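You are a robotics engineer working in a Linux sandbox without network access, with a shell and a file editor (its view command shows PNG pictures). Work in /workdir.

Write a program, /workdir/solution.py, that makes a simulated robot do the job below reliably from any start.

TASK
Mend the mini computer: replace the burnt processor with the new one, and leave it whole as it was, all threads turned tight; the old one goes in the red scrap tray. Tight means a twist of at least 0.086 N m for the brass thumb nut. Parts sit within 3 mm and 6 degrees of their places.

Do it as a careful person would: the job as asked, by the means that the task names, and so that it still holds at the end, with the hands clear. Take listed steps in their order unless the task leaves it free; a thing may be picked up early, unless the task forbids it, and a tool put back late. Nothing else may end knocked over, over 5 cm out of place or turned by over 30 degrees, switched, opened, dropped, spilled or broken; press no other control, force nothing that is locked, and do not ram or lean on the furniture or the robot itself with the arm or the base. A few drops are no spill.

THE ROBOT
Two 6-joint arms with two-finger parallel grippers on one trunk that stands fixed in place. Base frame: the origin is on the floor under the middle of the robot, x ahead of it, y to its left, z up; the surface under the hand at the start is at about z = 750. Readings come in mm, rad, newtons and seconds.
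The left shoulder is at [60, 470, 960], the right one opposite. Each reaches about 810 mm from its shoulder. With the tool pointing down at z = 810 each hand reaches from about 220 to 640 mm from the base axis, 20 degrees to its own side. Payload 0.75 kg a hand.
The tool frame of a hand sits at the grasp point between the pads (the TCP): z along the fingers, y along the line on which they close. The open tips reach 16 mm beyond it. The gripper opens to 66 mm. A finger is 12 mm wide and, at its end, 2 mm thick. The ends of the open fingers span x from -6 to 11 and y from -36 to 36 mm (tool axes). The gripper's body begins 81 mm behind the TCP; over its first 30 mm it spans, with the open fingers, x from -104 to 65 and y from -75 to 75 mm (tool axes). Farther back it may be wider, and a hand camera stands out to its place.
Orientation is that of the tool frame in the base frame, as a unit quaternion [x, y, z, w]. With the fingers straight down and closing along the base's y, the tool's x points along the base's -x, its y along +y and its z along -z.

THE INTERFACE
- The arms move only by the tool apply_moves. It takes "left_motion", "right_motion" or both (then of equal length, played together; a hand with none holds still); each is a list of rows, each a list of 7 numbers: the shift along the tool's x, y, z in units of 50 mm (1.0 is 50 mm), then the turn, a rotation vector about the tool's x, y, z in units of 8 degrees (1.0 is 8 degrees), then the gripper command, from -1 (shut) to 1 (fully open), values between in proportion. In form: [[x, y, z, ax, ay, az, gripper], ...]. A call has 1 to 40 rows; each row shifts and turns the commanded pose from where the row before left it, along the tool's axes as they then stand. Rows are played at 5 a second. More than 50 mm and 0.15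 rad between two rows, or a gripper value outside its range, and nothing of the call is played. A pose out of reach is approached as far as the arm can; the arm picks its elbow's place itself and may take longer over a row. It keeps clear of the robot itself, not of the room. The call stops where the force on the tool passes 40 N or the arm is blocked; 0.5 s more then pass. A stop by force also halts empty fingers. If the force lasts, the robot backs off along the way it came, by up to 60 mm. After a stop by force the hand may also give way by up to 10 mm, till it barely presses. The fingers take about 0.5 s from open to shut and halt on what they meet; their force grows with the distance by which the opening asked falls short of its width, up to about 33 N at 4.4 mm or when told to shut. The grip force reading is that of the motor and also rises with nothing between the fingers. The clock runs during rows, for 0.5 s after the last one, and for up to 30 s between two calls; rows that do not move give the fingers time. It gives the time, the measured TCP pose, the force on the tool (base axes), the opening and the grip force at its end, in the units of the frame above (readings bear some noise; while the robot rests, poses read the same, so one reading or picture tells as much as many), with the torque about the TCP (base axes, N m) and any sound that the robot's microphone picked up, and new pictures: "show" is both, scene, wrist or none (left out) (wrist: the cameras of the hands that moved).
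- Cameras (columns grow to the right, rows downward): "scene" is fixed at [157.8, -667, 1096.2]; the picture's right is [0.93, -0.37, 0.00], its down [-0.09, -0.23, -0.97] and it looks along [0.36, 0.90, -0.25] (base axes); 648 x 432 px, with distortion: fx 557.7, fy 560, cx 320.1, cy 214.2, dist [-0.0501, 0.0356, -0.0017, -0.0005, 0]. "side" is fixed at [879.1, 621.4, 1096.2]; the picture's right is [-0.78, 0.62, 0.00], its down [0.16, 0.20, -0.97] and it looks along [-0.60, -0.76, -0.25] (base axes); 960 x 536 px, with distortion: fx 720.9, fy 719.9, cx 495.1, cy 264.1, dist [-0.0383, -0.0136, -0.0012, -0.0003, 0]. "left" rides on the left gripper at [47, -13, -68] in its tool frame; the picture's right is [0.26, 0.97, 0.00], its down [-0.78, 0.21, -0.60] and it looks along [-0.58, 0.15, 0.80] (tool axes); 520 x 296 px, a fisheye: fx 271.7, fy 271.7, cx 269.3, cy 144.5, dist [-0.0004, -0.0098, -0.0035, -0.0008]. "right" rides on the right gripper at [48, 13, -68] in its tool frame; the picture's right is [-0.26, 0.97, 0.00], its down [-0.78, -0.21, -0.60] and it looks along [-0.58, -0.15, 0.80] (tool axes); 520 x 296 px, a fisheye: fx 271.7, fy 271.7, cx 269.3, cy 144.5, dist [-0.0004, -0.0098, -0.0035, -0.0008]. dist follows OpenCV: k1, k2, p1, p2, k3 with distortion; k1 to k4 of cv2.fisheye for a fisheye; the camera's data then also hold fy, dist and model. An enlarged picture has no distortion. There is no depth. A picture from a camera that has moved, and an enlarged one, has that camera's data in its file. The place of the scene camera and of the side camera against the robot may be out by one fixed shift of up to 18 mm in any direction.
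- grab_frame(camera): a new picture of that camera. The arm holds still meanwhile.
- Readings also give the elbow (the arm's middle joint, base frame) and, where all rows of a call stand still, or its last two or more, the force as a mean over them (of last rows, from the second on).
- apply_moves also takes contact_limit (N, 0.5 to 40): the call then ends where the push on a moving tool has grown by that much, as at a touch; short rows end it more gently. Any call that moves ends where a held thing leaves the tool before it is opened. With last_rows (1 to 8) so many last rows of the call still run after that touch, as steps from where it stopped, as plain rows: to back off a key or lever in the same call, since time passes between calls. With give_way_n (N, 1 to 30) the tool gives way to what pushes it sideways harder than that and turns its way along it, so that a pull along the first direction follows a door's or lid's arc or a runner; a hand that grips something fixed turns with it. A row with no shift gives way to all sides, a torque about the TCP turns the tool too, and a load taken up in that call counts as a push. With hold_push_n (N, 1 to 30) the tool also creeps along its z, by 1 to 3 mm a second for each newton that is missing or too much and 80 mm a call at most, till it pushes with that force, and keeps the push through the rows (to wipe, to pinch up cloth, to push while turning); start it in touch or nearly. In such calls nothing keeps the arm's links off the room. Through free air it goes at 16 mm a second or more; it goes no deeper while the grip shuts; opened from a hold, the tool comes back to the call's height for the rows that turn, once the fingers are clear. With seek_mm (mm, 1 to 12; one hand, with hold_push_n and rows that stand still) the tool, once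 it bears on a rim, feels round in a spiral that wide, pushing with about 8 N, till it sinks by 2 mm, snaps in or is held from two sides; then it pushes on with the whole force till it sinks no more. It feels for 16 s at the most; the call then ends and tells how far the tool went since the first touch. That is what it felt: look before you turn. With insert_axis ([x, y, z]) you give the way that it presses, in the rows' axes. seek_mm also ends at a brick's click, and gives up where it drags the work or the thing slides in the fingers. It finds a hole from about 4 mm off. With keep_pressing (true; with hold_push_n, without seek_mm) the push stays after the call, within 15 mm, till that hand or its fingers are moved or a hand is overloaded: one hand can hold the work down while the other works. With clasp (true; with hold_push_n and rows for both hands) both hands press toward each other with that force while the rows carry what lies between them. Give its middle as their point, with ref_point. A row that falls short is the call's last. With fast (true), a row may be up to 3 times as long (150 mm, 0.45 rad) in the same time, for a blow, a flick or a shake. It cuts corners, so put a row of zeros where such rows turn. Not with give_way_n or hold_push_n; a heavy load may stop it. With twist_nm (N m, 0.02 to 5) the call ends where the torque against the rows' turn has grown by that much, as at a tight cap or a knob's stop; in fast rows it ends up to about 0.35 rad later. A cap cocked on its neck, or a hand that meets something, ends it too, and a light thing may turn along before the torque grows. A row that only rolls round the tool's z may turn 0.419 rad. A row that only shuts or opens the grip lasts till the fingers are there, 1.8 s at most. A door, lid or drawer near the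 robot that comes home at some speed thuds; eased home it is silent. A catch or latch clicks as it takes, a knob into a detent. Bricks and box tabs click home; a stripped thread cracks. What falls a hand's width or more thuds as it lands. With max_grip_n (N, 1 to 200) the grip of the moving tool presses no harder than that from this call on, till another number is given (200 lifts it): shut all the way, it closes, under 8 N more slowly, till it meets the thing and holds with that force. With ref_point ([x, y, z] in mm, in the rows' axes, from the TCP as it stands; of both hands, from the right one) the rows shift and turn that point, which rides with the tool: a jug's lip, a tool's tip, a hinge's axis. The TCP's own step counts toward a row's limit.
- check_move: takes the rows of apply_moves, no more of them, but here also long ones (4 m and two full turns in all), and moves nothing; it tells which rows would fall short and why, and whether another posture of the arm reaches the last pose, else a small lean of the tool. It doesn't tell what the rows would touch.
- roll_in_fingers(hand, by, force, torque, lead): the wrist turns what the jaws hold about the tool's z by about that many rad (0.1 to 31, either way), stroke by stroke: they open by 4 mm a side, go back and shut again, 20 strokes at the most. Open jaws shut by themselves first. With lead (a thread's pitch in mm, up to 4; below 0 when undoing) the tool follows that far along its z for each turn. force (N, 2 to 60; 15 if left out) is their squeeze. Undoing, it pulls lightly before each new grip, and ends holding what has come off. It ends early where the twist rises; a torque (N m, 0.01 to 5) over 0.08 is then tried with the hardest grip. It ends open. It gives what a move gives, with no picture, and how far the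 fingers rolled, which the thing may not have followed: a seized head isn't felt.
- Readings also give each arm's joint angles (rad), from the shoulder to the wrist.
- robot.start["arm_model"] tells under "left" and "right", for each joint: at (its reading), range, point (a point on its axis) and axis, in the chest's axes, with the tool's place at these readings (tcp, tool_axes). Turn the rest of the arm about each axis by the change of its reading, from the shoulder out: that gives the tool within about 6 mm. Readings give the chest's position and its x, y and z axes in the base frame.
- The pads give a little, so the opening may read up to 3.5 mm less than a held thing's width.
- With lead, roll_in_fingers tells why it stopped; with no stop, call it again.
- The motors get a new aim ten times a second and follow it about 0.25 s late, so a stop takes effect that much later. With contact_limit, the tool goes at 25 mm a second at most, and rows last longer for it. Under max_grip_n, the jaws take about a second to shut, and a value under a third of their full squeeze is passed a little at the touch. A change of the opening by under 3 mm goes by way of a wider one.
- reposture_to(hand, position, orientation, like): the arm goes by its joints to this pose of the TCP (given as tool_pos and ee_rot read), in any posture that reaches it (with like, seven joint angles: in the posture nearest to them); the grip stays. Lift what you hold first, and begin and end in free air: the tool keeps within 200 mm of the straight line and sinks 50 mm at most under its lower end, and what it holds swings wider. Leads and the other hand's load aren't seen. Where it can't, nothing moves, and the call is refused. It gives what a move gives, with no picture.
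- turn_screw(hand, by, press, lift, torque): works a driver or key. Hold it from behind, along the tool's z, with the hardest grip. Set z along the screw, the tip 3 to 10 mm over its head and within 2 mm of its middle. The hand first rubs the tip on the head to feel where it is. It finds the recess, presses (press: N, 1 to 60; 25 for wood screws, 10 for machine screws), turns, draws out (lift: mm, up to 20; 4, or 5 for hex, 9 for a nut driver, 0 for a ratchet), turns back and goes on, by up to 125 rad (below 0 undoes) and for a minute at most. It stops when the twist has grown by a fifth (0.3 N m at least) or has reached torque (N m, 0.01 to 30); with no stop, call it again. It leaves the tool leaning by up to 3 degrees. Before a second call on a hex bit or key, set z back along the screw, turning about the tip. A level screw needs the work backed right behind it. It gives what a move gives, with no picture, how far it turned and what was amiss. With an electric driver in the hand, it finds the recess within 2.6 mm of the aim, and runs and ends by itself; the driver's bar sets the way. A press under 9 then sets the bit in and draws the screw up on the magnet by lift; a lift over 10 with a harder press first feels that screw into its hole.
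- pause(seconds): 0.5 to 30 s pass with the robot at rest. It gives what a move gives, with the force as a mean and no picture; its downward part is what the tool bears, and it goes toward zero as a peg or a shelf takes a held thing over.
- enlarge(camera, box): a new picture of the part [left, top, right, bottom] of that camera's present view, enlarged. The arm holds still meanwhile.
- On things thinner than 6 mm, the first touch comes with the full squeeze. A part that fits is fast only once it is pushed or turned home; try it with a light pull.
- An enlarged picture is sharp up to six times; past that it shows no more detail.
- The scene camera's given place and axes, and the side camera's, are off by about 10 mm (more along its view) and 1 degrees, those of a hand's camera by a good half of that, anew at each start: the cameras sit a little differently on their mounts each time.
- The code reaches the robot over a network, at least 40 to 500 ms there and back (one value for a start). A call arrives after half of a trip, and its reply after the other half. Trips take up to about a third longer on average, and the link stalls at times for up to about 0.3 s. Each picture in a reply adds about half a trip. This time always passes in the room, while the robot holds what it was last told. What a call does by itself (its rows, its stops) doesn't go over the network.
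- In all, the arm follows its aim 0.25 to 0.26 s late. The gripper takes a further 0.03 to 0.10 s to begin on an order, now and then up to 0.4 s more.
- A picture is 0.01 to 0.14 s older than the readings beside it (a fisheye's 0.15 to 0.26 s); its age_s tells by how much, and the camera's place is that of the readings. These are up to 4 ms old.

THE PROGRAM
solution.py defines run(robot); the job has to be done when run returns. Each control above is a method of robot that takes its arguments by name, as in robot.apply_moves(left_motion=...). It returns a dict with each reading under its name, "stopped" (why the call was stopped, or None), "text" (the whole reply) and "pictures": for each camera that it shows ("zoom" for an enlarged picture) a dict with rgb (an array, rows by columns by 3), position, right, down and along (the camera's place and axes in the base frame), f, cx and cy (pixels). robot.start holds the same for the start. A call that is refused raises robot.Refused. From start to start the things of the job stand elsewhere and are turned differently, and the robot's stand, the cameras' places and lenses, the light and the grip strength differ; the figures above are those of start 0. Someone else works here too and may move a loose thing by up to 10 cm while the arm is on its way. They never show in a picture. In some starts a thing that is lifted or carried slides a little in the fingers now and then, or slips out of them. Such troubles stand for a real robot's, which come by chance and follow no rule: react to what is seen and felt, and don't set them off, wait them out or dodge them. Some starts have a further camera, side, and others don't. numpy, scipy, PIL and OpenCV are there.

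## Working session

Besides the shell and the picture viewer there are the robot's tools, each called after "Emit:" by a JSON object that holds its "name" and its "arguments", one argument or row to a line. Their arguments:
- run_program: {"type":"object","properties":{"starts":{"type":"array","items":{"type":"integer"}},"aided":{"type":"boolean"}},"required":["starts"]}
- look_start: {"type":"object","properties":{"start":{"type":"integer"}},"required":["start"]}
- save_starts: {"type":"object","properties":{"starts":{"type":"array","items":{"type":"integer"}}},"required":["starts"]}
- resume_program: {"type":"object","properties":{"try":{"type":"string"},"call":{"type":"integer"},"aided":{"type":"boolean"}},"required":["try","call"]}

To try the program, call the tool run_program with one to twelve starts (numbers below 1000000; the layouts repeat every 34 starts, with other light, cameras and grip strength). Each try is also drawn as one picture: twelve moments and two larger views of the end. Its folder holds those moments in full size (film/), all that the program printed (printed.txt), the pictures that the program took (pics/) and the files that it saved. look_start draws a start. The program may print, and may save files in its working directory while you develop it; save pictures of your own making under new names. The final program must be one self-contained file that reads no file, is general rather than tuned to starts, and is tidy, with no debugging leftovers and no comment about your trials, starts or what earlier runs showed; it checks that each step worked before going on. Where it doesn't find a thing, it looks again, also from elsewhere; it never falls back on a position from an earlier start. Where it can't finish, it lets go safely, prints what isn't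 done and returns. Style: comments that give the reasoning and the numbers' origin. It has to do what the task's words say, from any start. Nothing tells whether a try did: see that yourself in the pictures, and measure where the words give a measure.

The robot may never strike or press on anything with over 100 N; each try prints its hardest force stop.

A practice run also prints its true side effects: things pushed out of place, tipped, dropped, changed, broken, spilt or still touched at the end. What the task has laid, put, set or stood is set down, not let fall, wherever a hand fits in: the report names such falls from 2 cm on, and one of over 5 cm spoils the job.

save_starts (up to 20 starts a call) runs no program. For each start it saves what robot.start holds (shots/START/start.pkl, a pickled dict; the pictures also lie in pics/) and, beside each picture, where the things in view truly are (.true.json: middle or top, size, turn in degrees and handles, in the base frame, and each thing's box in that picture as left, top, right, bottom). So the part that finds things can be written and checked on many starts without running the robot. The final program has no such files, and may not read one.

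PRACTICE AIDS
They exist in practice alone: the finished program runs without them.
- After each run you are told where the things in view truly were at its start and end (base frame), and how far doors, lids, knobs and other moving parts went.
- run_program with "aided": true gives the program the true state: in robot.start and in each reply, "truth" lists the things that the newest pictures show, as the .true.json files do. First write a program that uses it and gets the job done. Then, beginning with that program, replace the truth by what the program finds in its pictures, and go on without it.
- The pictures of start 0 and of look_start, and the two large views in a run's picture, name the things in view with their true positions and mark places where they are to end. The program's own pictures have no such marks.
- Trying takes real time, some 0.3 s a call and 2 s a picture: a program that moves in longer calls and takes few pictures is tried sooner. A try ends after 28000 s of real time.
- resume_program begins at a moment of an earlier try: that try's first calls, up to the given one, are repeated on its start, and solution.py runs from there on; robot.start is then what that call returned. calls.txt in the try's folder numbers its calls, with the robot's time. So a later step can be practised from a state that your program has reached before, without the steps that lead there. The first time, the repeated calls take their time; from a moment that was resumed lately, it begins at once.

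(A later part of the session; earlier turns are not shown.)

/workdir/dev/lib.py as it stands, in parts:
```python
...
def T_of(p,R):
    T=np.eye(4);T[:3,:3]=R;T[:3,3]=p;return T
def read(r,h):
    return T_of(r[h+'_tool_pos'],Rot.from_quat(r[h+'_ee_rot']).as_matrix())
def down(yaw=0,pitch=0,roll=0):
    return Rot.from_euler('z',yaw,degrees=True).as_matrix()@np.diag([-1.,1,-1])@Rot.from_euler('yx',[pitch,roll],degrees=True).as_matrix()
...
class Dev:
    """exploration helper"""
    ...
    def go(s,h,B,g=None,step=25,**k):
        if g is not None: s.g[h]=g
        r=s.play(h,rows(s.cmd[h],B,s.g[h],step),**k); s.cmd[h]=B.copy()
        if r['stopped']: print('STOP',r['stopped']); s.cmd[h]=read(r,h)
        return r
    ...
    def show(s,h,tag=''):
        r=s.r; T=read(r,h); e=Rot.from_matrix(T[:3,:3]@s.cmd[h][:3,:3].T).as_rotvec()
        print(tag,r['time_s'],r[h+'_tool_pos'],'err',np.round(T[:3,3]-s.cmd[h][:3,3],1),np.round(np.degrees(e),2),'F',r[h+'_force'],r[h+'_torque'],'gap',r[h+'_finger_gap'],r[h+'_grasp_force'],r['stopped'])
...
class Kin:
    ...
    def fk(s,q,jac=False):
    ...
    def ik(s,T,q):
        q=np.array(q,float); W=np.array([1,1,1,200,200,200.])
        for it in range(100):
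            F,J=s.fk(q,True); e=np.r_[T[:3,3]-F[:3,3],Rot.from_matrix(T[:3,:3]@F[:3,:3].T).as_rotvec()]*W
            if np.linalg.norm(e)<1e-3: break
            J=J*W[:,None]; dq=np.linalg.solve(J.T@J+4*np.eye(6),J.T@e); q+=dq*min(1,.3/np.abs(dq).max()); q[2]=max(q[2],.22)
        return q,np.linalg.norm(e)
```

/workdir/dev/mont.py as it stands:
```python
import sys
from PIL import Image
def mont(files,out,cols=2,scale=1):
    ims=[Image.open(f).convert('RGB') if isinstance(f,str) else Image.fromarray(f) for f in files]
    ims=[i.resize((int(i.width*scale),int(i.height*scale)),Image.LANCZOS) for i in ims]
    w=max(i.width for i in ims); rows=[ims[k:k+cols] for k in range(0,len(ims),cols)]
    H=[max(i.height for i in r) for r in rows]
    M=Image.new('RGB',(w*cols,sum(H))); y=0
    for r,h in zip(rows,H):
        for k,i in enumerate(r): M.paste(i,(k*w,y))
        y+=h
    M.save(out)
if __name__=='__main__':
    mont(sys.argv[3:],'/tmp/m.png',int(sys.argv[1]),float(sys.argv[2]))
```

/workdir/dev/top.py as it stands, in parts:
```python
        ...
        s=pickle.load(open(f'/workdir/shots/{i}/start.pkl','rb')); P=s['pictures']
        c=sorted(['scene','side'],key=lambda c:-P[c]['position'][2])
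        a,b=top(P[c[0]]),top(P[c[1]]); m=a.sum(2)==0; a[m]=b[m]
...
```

View /tmp/m.png

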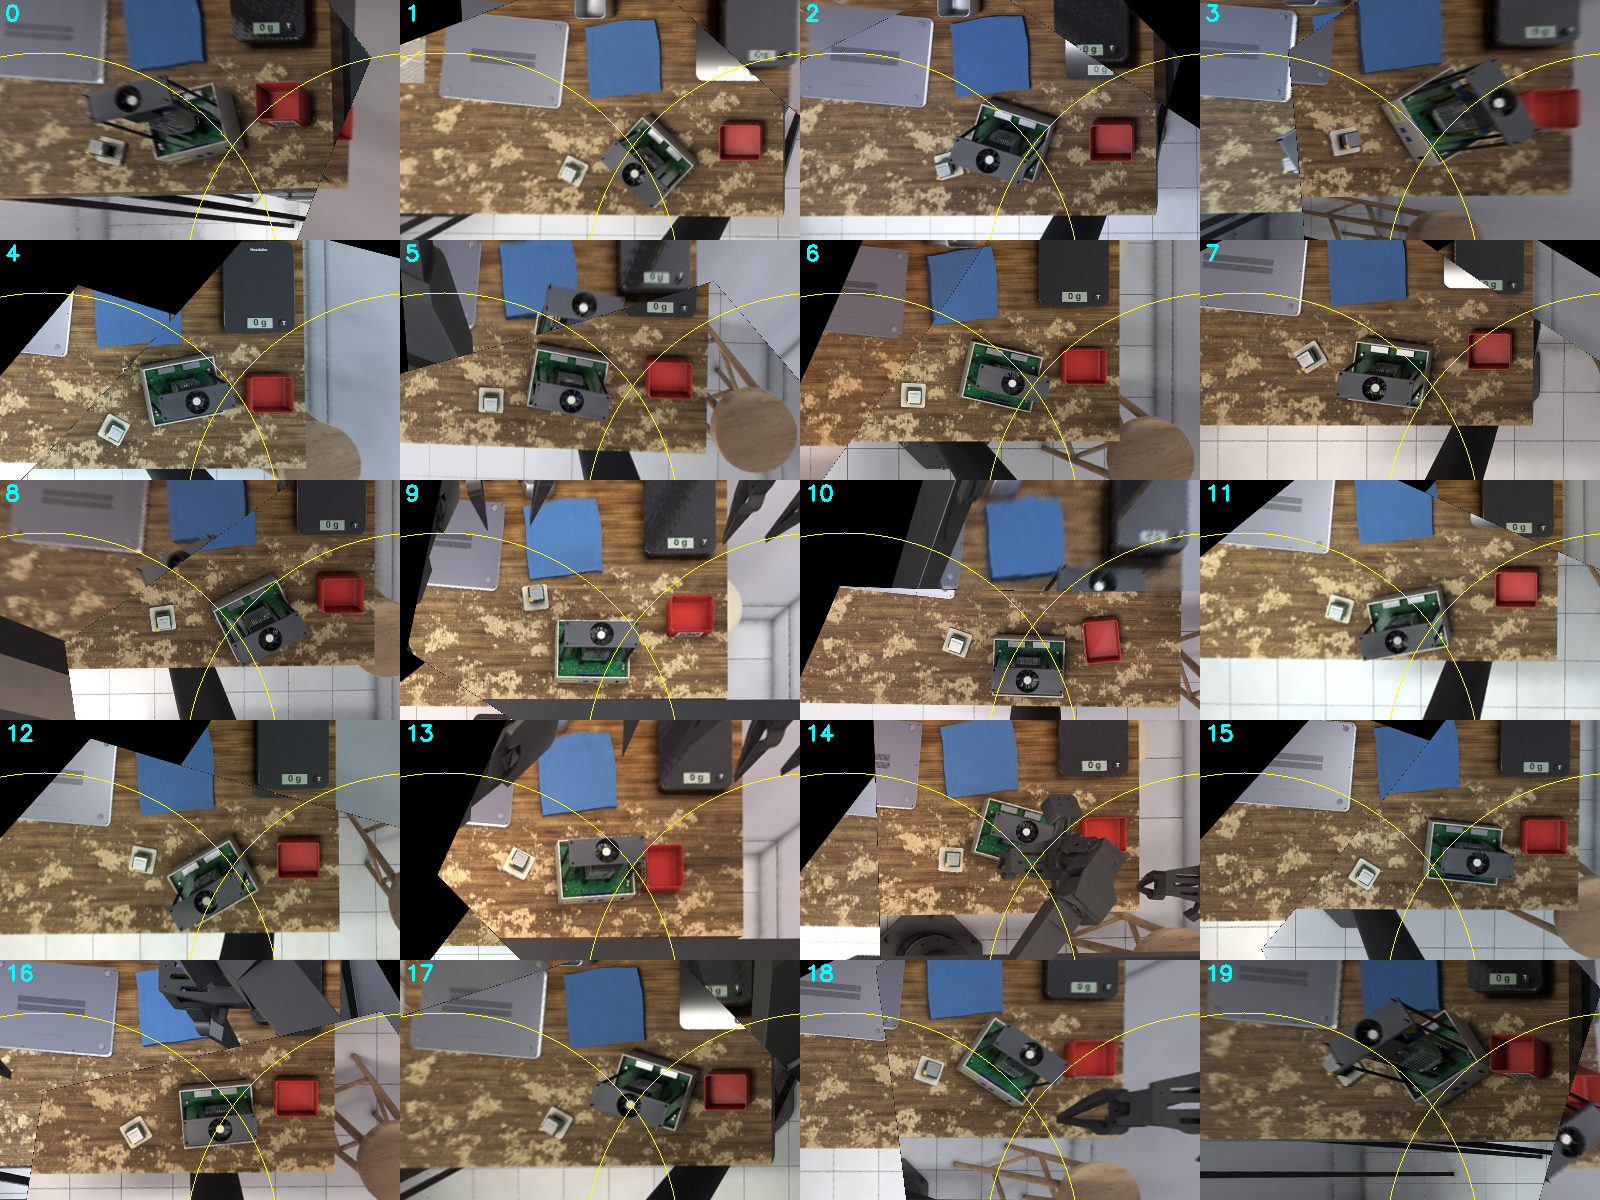

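```bash
cd /workdir; cat > solution.py <<'E'
import sys,os
sys.path.insert(0,'/workdir/dev')
from lib import *
def run(robot):
    d=Dev(robot); t0=time.time()
    h='left'; K=Kin(robot.start,h)
    d.go('right',T_of([330,-330,1000],down(0)))
    out=[]
    for P in ([420,100,870],[330,300,820]):
        d.go(h,T_of(P,down(0))); d.show(h)
        q0,_=K.ik(d.cmd[h],np.array(d.r[h+'_joint angles'])[K.k])
        for j in range(6):
            amp=[.012,.024,.024,.024,.024,.03][j]
            for a in np.r_[np.linspace(0,1,5)[1:],np.linspace(1,-1,13)[1:],np.linspace(-1,1,13)[1:],0]:
                q=q0.copy(); q[j]+=a*amp
                d.go(h,K.fk(q)); r=d.r
                qm,_=K.ik(read(r,h),q); F,J=K.fk(qm,True); J[:3]/=1000
                out.append(dict(j=j,qc=q,qm=qm,qr=np.array(r[h+'_joint angles'])[K.k],tau=J.T@np.r_[r[h+'_force'],r[h+'_torque']]))
    pickle.dump(out,open('out.pkl','wb')); print(time.time()-t0)
E
```

```text
(no output)
```

Emit:
{"name": "run_program", "arguments": {
  "starts": [0]
}}

```text
start 0: the program ran to its end; ended at 333 s after 351 calls; force stops 0; side effects: none; picture: runs/007_start0/film.png
truly, at the start (base frame, mm): opened mini computer middle [471.0, 51.0, 787.0], turned -78.0 degrees; new processor middle [424.0, 281.0, 764.0], turned -105.0 degrees; finned heat sink middle [471.0, 51.0, 786.0], turned -78.0 degrees; blue clamp bar middle [471.0, 51.0, 800.0], turned -78.0 degrees; brass thumb nut middle [461.0, 96.0, 809.0], turned -78.0 degrees; fan bracket middle [471.0, 51.0, 814.0], turned -78.0 degrees; red scrap tray top [515.0, -160.0, 754.0], turned -90.0 degrees; chip rest middle [424.0, 281.0, 756.0], turned -105.0 degrees; red scrap tray middle [515.0, -160.0, 761.0], turned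 -90.0 degrees; microfibre cloth middle [713.0, 138.0, 753.0]; kitchen scale tare button middle [684.0, -190.0, 769.0], slid to -0.0 (shut 0.0, open 2.0)
truly, at the end (base frame, mm): opened mini computer middle [471.0, 51.0, 787.0], turned -78.0 degrees; new processor middle [424.0, 281.0, 764.0], turned -105.0 degrees; finned heat sink middle [471.0, 51.0, 786.0], turned -78.0 degrees; blue clamp bar middle [471.0, 51.0, 800.0], turned -78.0 degrees; brass thumb nut middle [461.0, 96.0, 809.0], turned -78.0 degrees; fan bracket middle [471.0, 51.0, 814.0], turned -78.0 degrees; red scrap tray top [515.0, -160.0, 754.0], turned -90.0 degrees; chip rest middle [424.0, 281.0, 756.0], turned -105.0 degrees; red scrap tray middle [515.0, -160.0, 761.0], turned -90.0 degrees; laptop bottom cover middle [710.0, 443.0, 752.0], turned -95.0 degrees; microfibre cloth middle [713.0, 138.0, 753.0]; tools drawer middle [544.0, 10.0, 587.0], slid to 0.0 (shut 0.0, open 380.0); kitchen scale tare button middle [684.0, -190.0, 769.0], slid to -0.0 (shut 0.0, open 2.0)
truly, parts that move: kitchen scale tare button slides from 0 (shut) to 2 (open) mm: -0 at the start, -0 to -0 on the way, -0 at the end; tools drawer slides from 0 (shut) to 380 (open) mm: 0 at the start, 0 to 0 on the way, 0 at the end; cables drawer slides from 0 (shut) to 380 (open) mm: 0 at the start, 0 to 0 on the way, 0 at the end
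 5.2 [418.6, 101.1, 873.8] err [-1.4  1.1  3.8] [ 0.34  0.34 -0.11] F [-9.6, 9.6, -0.2] [0.12, 0.15, 0.01] gap 65.9 0.1 None
 170.1 [329.7, 297.5, 818.3] err [-0.3 -2.5 -1.7] [0.34 0.34 0.11] F [7.0, -4.6, -5.6] [0.17, 0.18, -0.07] gap 65.9 0.1 None
279.7288177013397
```

```bash
cd /workdir; python3 -c "import matplotlib; print(matplotlib.__version__)"; cat > dev/plot.py <<'E'
import numpy as np,cv2
COL=[(255,0,0),(0,140,0),(0,0,255),(200,120,0),(160,0,160),(0,160,160),(0,0,0)]
def plot(series,title='',size=(400,280),dots=True):
    W,H=size; im=np.full((H,W,3),255,np.uint8)
    xs=np.concatenate([np.asarray(s[0],float) for s in series]); ys=np.concatenate([np.asarray(s[1],float) for s in series])
    x0,x1,y0,y1=xs.min(),xs.max()+1e-9,ys.min(),ys.max()+1e-9
    f=lambda x,y:(int(45+(x-x0)/(x1-x0)*(W-55)),int(H-20-(y-y0)/(y1-y0)*(H-40)))
    for y in np.linspace(y0,y1,5):
        cv2.line(im,f(x0,y),f(x1,y),(225,)*3); cv2.putText(im,'%.3g'%y,(0,f(x0,y)[1]+4),0,.38,(0,0,0))
    for x in np.linspace(x0,x1,5):
        cv2.line(im,f(x,y0),f(x,y1),(225,)*3); cv2.putText(im,'%.3g'%x,(f(x,y0)[0]-14,H-5),0,.38,(0,0,0))
    for k,s in enumerate(series):
        p=[f(a,b) for a,b in zip(s[0],s[1])]
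        if len(s)<3: 
            for a,b in zip(p,p[1:]): cv2.line(im,a,b,COL[k%7],1,cv2.LINE_AA)
        if dots:
            for a in p: cv2.circle(im,a,2,COL[k%7],-1)
    cv2.putText(im,title,(50,14),0,.45,(0,0,0)); return im
E
python3 - <<'E'
import sys; sys.path.insert(0,'dev')
from plot import *; from mont import mont; import pickle
O=pickle.load(open('runs/007_start0/out.pkl','rb')); ims=[]
for mode in (0,1):
  for j in range(6):
    S=[]
    for half in (O[:len(O)//2],O[len(O)//2:]):
        o=[x for x in half if x['j']==j]; q0=o[-1]['qc'][j]
        if mode==0: S.append(([(x['qc'][j]-q0)*1e3 for x in o],[(x['qm'][j]-x['qc'][j])*1e3 for x in o]))
        else: S.append(([(x['qc'][j]-x['qm'][j])*1e3 for x in o],[x['tau'][j] for x in o]))
    ims.append(plot(S,f'j{j} '+('qm-qc vs qc (mrad)' if mode==0 else 'tau vs qc-qm')))
mont(ims,'/tmp/m.png',3)
E
```

```text
Traceback (most recent call last):
  File "<string>", line 1, in <module>
    import matplotlib; print(matplotlib.__version__)
    ^^^^^^^^^^^^^^^^^
ModuleNotFoundError: No module named 'matplotlib'
```

View /tmp/m.png

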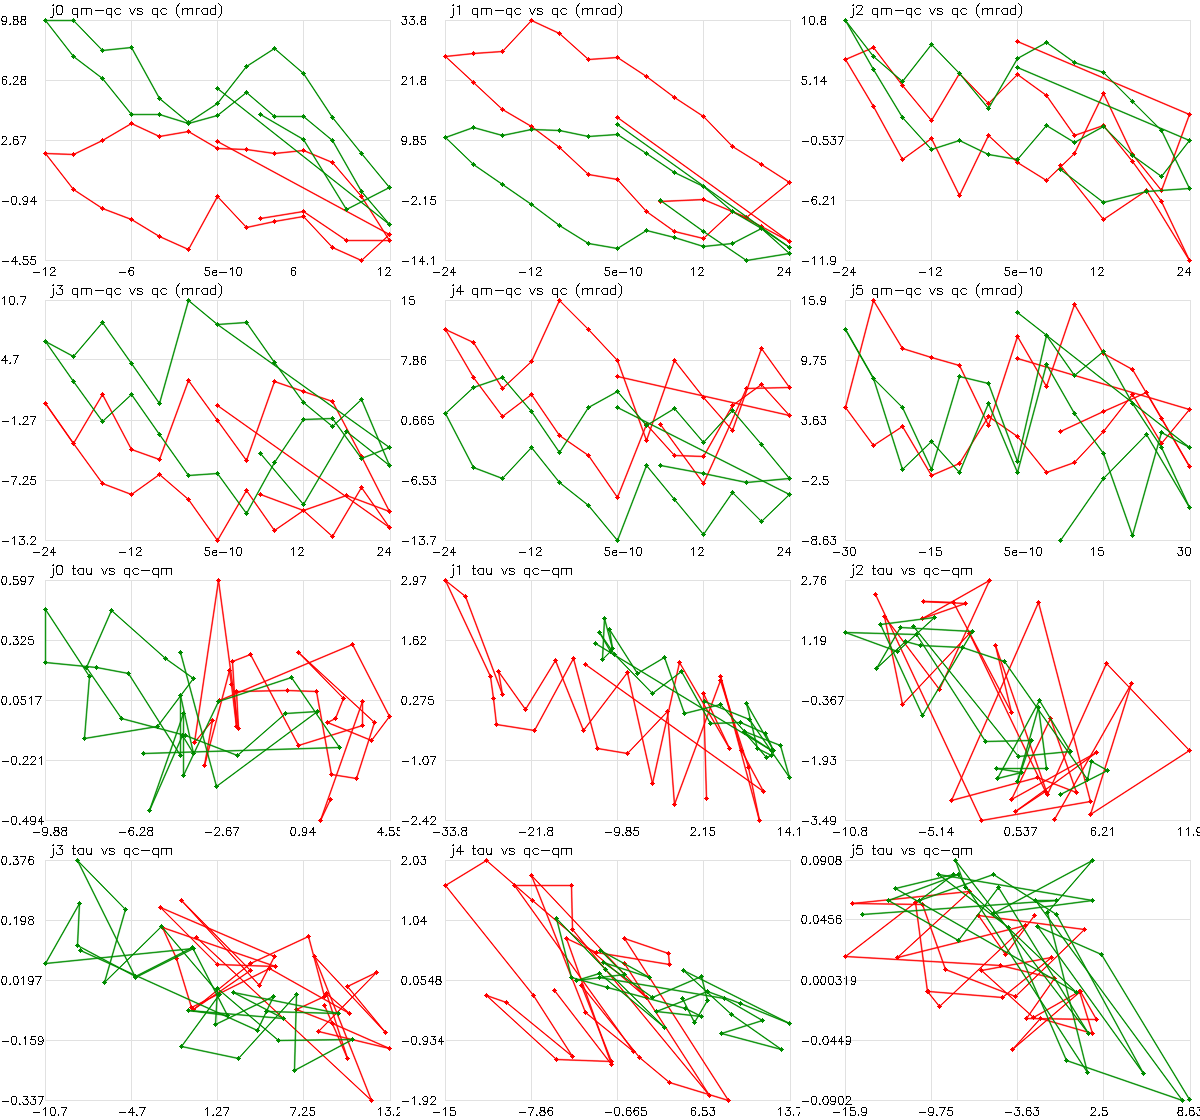

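```bash
cd /workdir; python3 - <<'E'
import sys; sys.path.insert(0,'dev')
from plot import *; from mont import mont; import pickle
O=pickle.load(open('runs/007_start0/out.pkl','rb')); ims=[]
o=O[:len(O)//2]; q0=o[-1]['qc']; t=np.arange(len(o))
for j in range(6):
    ims.append(plot([(t,[(x['qc'][j]-q0[j])*1e3 for x in o]),(t,[(x['qm'][j]-q0[j])*1e3 for x in o]),(t,[(x['qr'][j]-q0[j])*1e3 for x in o])],f'j{j} cmd(red) from pose(green) read(blue)',(800,280),dots=False))
mont(ims,'/tmp/m.png',2)
E
```

```text
(no output)
```

View /tmp/m.png

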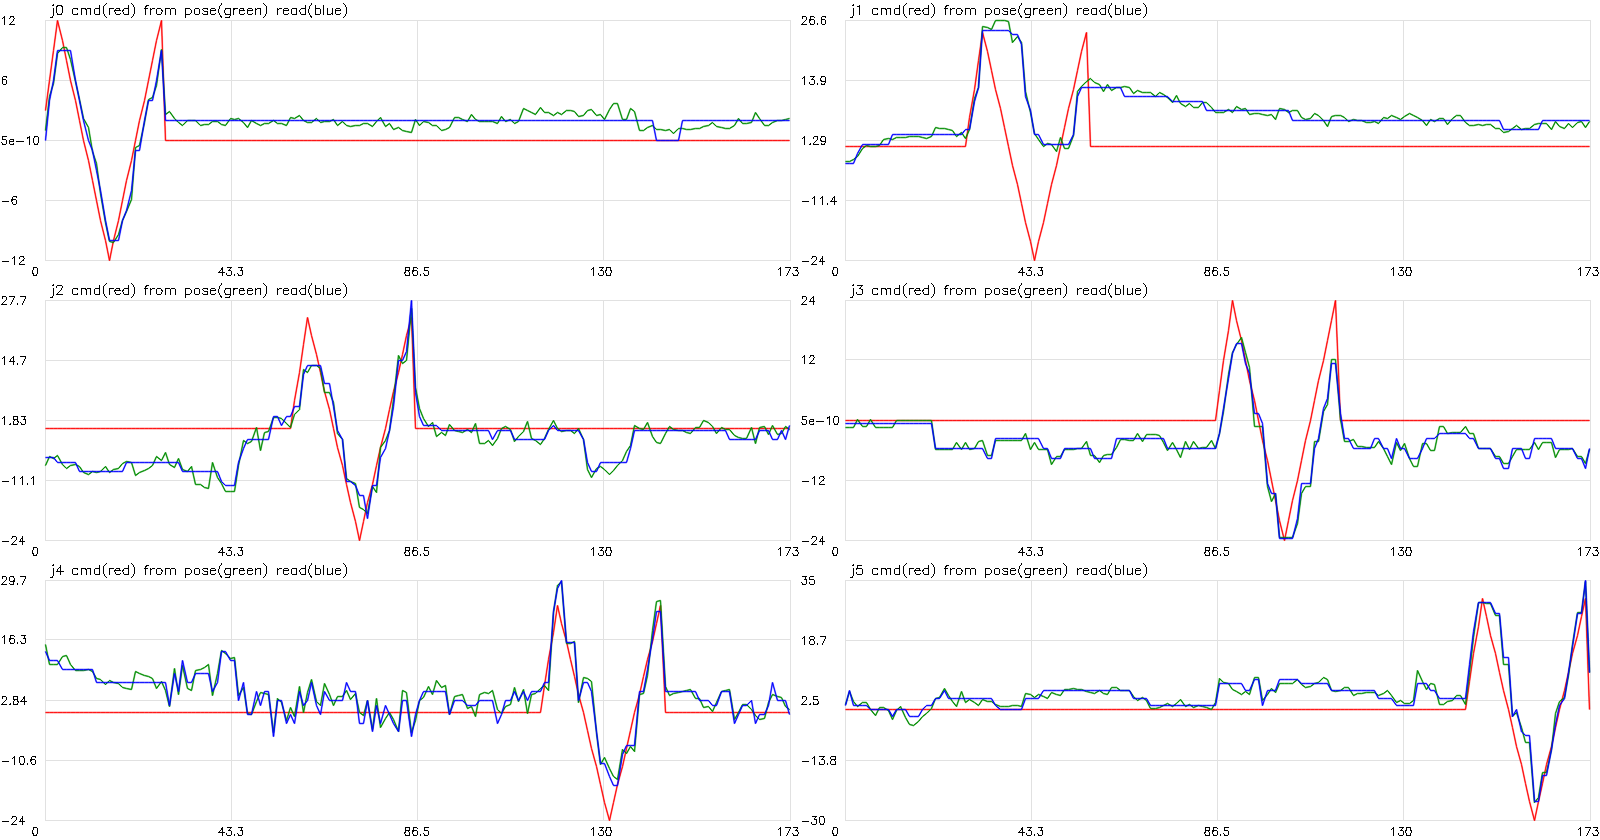

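```bash
mkdir -p /workdir/src; cd /workdir; cat > src/a_geometry.py <<'E'
import time

import cv2
import numpy as np
from scipy import ndimage
from scipy.spatial import ConvexHull
from scipy.spatial.transform import Rotation


# ----------------------------------------------------------------------------
# Poses: 4 x 4 matrices, millimetres
# ----------------------------------------------------------------------------

def pose(position=(0, 0, 0), rotation=None):
    T = np.eye(4)
    T[:3, 3] = position
    if rotation is not None:
        T[:3, :3] = rotation
    return T


def turn(rotvec):
    return Rotation.from_rotvec(rotvec).as_matrix()


def turn_of(R):
    return Rotation.from_matrix(R[:3, :3]).as_rotvec()


def flat(x, y, z, yaw=0.0):
    """The pose of a thing that lies level."""
    return pose((x, y, z), turn((0, 0, yaw)))


def inv(T):
    return pose(-T[:3, :3].T @ T[:3, 3], T[:3, :3].T)


def apply(T, points):
    return np.asarray(points, float) @ T[:3, :3].T + T[:3, 3]


def nudge(T, step):
    """T shifted by step[:3] and turned by step[3:], both in its own axes."""
    return T @ pose(step[:3], turn(step[3:]))


def gap_between(A, B):
    """The step with which nudge() takes A to B."""
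    D = inv(A) @ B
    return np.r_[D[:3, 3], turn_of(D)]


def yaw_of(T):
    return float(np.arctan2(T[1, 0] - T[0, 1], T[0, 0] + T[1, 1]))


def tilt_of(T):
    return float(np.arccos(np.clip(T[2, 2], -1, 1)))


def wrap(angle, period=2 * np.pi):
    return (angle + period / 2) % period - period / 2


def unit(v):
    return v / np.maximum(np.linalg.norm(v, axis=-1, keepdims=True), 1e-9)


DEG = np.pi / 180


# ----------------------------------------------------------------------------
# Pictures
# ----------------------------------------------------------------------------

class Picture:
    """A picture with its lens. All points are given in the camera's own axes."""

    def __init__(self, data):
        self.rgb = np.ascontiguousarray(data["rgb"])
        self.height, self.width = self.rgb.shape[:2]
        self.f = np.array([data["f"], data.get("fy", data["f"])], float)
        self.centre = np.array([data["cx"], data["cy"]], float)
        self.model, self.dist = data.get("model"), data.get("dist")
        axes = np.array([data["right"], data["down"], data["along"]], float).T
        self.told_pose = pose(data["position"], Rotation.from_matrix(axes).as_matrix())
        # The square root evens out the contrast of edges between dark and between light faces.
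        self.tone = cv2.GaussianBlur(np.sqrt(self.rgb.astype(np.float32) + 4) * 16, (0, 0), 0.7)

    def project(self, v):
        r, z = np.hypot(v[..., 0], v[..., 1]), v[..., 2]
        k = self.dist
        if self.model == "fisheye":
            angle = np.arctan2(r, z)
            a2 = angle ** 2
            radius = angle * (1 + a2 * (k[0] + a2 * (k[1] + a2 * (k[2] + a2 * k[3]))))
            xy, seen = v[..., :2] * (radius / np.maximum(r, 1e-9))[..., None], angle < 1.05
        else:
            xy, seen = v[..., :2] / np.maximum(z, 1e-3)[..., None], z > 1
            if k is not None:
                x, y = xy[..., 0], xy[..., 1]
                r2 = x * x + y * y
                s = 1 + r2 * (k[0] + r2 * (k[1] + r2 * k[4]))
                xy = np.stack([x * s + 2 * k[2] * x * y + k[3] * (r2 + 2 * x * x),
                               y * s + 2 * k[3] * x * y + k[2] * (r2 + 2 * y * y)], -1)
                seen &= r2 < 1
        return np.where(seen[..., None], xy * self.f + self.centre, -1e4)

    def rays(self, pixels):
        """Unit rays through pixels: project() undone by iteration."""
        want = (np.asarray(pixels, float) - self.centre) / self.f
        xy = want.copy()
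        for _ in range(8):
            if self.model == "fisheye":
                angle = np.linalg.norm(xy, axis=-1, keepdims=True)
                v = np.concatenate([xy * np.sinc(angle / np.pi), np.cos(angle)], -1)
            else:
                v = np.concatenate([xy, np.ones_like(xy[..., :1])], -1)
            got = self.project(v * 100)
            xy += np.where(got > -1e4, want - (got - self.centre) / self.f, 0)
        return unit(v)

    def holds(self, pixels, margin=2):
        return np.all((pixels >= margin) & (pixels <= np.array([self.width, self.height]) - 1 - margin), -1)

    def sample(self, pixels, image=None):
        """Values at a two-dimensional array of pixel places."""
        pixels = pixels.astype(np.float32)
        return cv2.remap(self.tone if image is None else image, pixels[..., 0], pixels[..., 1],
                         cv2.INTER_LINEAR, borderMode=cv2.BORDER_REPLICATE)


# ----------------------------------------------------------------------------
# Shapes: convex solids that hide things, and edges to look for
# ----------------------------------------------------------------------------

class Shape:
    def __init__(self, spacing=1.5):
        self.spacing = spacing
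        self.solids, self.rods = [], []
        self.points, self.tangents, self.strokes = np.zeros((0, 3)), np.zeros((0, 3)), np.zeros(0, int)
        self.tags = []

    def _stroke(self, points, tangents, tag):
        self.points = np.vstack([self.points, points])
        self.tangents = np.vstack([self.tangents, unit(tangents)])
        self.strokes = np.r_[self.strokes, np.full(len(points), len(self.tags))]
        self.tags.append(tag)

    def line(self, a, b, tag):
        a, b = np.array(a, float), np.array(b, float)
        n = max(1, round(np.linalg.norm(b - a) / self.spacing))
        self._stroke(a + np.outer((np.arange(n) + 0.5) / n, b - a), np.tile(b - a, (n, 1)), tag)

    def outline(self, corners, z, tag):
        for a, b in zip(corners, np.roll(corners, -1, 0)):
            self.line((*a, z), (*b, z), tag)

    def circle(self, x, y, z, radius, tag):
        a = np.linspace(0, 2 * np.pi, max(12, round(2 * np.pi * radius / self.spacing)), endpoint=False)
        c, s = np.cos(a), np.sin(a)
        self._stroke(np.c_[x + radius * c, y + radius * s, z + 0 * a], np.c_[-s, c, 0 * a], tag)

    def solid(self, vertices):
        vertices = np.asarray(vertices, float)
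        planes = np.unique(ConvexHull(vertices).equations.round(4), axis=0)
        middle = vertices.mean(0)
        self.solids.append((planes, middle, np.linalg.norm(vertices - middle, axis=1).max()))

    def prism(self, corners, z0, z1, top=None, foot=None, sides=None):
        """An upright prism; top, foot and sides are the tags of those of its edges that are looked for."""
        self.solid([(*c, z) for c in corners for z in (z0, z1)])
        if top:
            self.outline(corners, z1, top)
        if foot:
            self.outline(corners, z0, foot)
        for c in corners if sides else ():
            self.line((*c, z0), (*c, z1), sides)

    def rod(self, x, y, radius, z0, z1, top=None, foot=None, sides=None):
        """An upright cylinder. Where its sides' outline lies depends on the view."""
        self.prism(polygon(x, y, radius, 12), z0, z1)
        if top:
            self.circle(x, y, z1, radius, top)
        if foot:
            self.circle(x, y, z0, radius, foot)
        if sides:
            self.rods.append((x, y, radius, z0, z1, len(self.tags)))
            self.tags += [sides, sides]

    def edges(self, eye):
        """Points, tangents and stroke numbers of all edges, seen from the point eye."""
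        points, tangents, strokes = [self.points], [self.tangents], [self.strokes]
        for x, y, radius, z0, z1, stroke in self.rods:
            n = max(1, round((z1 - z0) / self.spacing))
            dx, dy = eye[0] - x, eye[1] - y
            if np.hypot(dx, dy) < 1.5 * radius:
                continue
            for k, side in enumerate((-1, 1)):
                a = np.arctan2(dy, dx) + side * np.arccos(radius / np.hypot(dx, dy))
                points.append(np.c_[np.full(n, x + radius * np.cos(a)), np.full(n, y + radius * np.sin(a)),
                                    z0 + (z1 - z0) * (np.arange(n) + 0.5) / n])
                tangents.append(np.tile([0.0, 0, 1], (n, 1)))
                strokes.append(np.full(n, stroke + k))
        return np.vstack(points), np.vstack(tangents), np.concatenate(strokes)

    def hides(self, eye, points, swell=-0.05):
        """Which points lie behind one of the solids, each made larger by swell."""
        hidden = np.zeros(len(points), bool)
        way = points - eye
        length = np.linalg.norm(way, axis=1)
        for planes, middle, radius in self.solids:
            along = way @ (middle - eye) / length
            near = ~hidden & (np.sum((middle - eye) ** 2) - along ** 2 < (radius + abs(swell)) ** 2)
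            if not near.any():
                continue
            rate = way[near] @ planes[:, :3].T
            room = swell - planes[:, 3] - planes[:, :3] @ eye
            t = room / np.where(np.abs(rate) < 1e-9, 1e-9, rate)
            enter = np.where(rate < 0, t, 0).max(1)
            hidden[near] = enter < np.where(rate >= 0, t, 1).min(1).clip(max=1)
        return hidden


def rectangle(x, y, length, width):
    return np.array([(x + a * length / 2, y + b * width / 2) for a, b in ((-1, -1), (1, -1), (1, 1), (-1, 1))])


def polygon(x, y, radius, n, start=0.0):
    a = start + np.arange(n) * 2 * np.pi / n
    return np.c_[x + radius * np.cos(a), y + radius * np.sin(a)]


def signs(*counts):
    """All pairs of signs, for things that come in twos and fours."""
    return [(a, b) for a in (-1, 1) for b in (-1, 1)]
E
cat > dev/v.py <<'E'
import sys,glob,pickle; sys.path.insert(0,'/workdir/dev')
for f in sorted(glob.glob('/workdir/src/[a-y]_*.py')): exec(compile(open(f).read(),f,'exec'),globals())
from mont import mont
def draw(pic,items,hid=(),scale=1,col=None):
    im=cv2.resize(pic.rgb,None,fx=scale,fy=scale,interpolation=cv2.INTER_CUBIC)
    cols=[(255,0,0),(0,255,255),(255,255,0),(255,0,255),(0,255,0),(255,128,0)]
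    for k,(sh,T) in enumerate(items):
        P,t,st=sh.edges(inv(T)[:3,3]); V=apply(T,P); ok=np.ones(len(P),bool)
        for s2,T2 in list(items)+list(hid): ok&=~s2.hides(inv(T2)[:3,3],apply(inv(T2),V))
        u=pic.project(V); ok&=pic.holds(u,0)
        for p in (u[ok]+.5)*scale-.5: cv2.circle(im,(int(p[0]*16+.5),int(p[1]*16+.5)),int(16*.6),col or cols[k%6],-1,cv2.LINE_AA,4)
    return im
def rect(pic,T,z,x,y,res,grid=10):
    X,Y=np.meshgrid(np.arange(x[0],x[1],res),np.arange(y[1],y[0],-res))
    u=pic.project(apply(T,np.stack([X,Y,0*X+z],-1))); im=pic.sample(u,pic.rgb); im[~pic.holds(u,0)]=0
    if grid:
        o=im.copy()
        for g in range(int(np.ceil(x[0]/grid))*grid,int(x[1]),grid):
            c=round((g-x[0])/res); cv2.line(o,(c,0),(c,o.shape[0]),(255,255,0),1); cv2.putText(im,str(g),(c+1,10),0,.35,(255,255,0)); cv2.putText(o,str(g),(c+1,10),0,.35,(255,255,0))
        for g in range(int(np.ceil(y[0]/grid))*grid,int(y[1]),grid):
            c=round((y[1]-g)/res); cv2.line(o,(0,c),(o.shape[1],c),(255,255,0),1); cv2.putText(im,str(g),(0,c-1),0,.35,(255,255,0)); cv2.putText(o,str(g),(0,c-1),0,.35,(255,255,0))
        im=cv2.addWeighted(im,.7,o,.3,0)
    return im
def pnp(pic,P,u,T0):
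    from scipy.optimize import least_squares
    r=least_squares(lambda s:(pic.project(apply(nudge(T0,s),P))-u).ravel(),np.zeros(6),x_scale=[1,1,1,.01,.01,.01])
    return nudge(T0,r.x),np.abs(r.fun).max()
def rd(r,h): return pose(r[h+'_tool_pos'],Rotation.from_quat(r[h+'_ee_rot']).as_matrix())
np.set_printoptions(precision=2,suppress=True,linewidth=200)
E
python3 - <<'E'
import sys,json; sys.path.insert(0,'dev')
from v import *
from PIL import Image
def load(f):
    d=json.load(open(f+'.json')); d['rgb']=np.array(Image.open(f+'.png').convert('RGB')); return Picture(d)
C=flat(471,51,750,-78*DEG)
a=load('runs/003_start0/pics/001_zoom'); b=load('runs/003_start0/pics/004_zoom')
from scipy.optimize import least_squares
def pts(p):
    h,px,py,zt=p
    A=[(-81,28.5,71),(-81,-28.5,71),(81,28.5,71),(-85,68,0),(-85,68,h),(-85,-68,h),(-85,-68,0),(85,68,h),(85,68,0),(-px,py,zt),(-px,-py,zt),(px,py,zt),(px,-py,zt)]
    B=[(81,-28.5,71),(81,28.5,71),(-81,-28.5,71),(85,-68,0),(85,-68,h),(85,68,h),(85,68,0),(-85,-68,h),(-85,-68,0),(px,-py,zt),(px,py,zt),(-px,-py,zt),(-px,py,zt)]
    return np.array(A),np.array(B)
ua=np.array([(594,229),(709,177),(205,105),(513,509),(513,434),(788,284),(786,348),(107,273),(109,338),(591,208),(682,166),(231,93),(326,60)])
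ub=np.array([(394,177),(518,145),(137,58),(300,404),(299,340),(607,247),(605,304),(48,191),(50,246),(393,160),(493,132),(159,50),(253,30)])
Ta=inv(a.told_pose)@C; Tb=inv(b.told_pose)@C
def res(x):
    A,B=pts(x[:4]); return np.r_[(a.project(apply(nudge(Ta,x[4:10]),A))-ua).ravel(),(b.project(apply(nudge(Tb,x[10:]),B))-ub).ravel()]
r=least_squares(res,np.r_[22,74,22,75,np.zeros(12)]); print(r.x,np.abs(r.fun).max())
E
```

```text
[ 23.27  75.12  22.25  74.13   9.77  -8.71   6.01   0.01  -0.01   0.01  -6.02 -19.23   6.03  -0.    -0.01   0.03] 4.455945307180571
```

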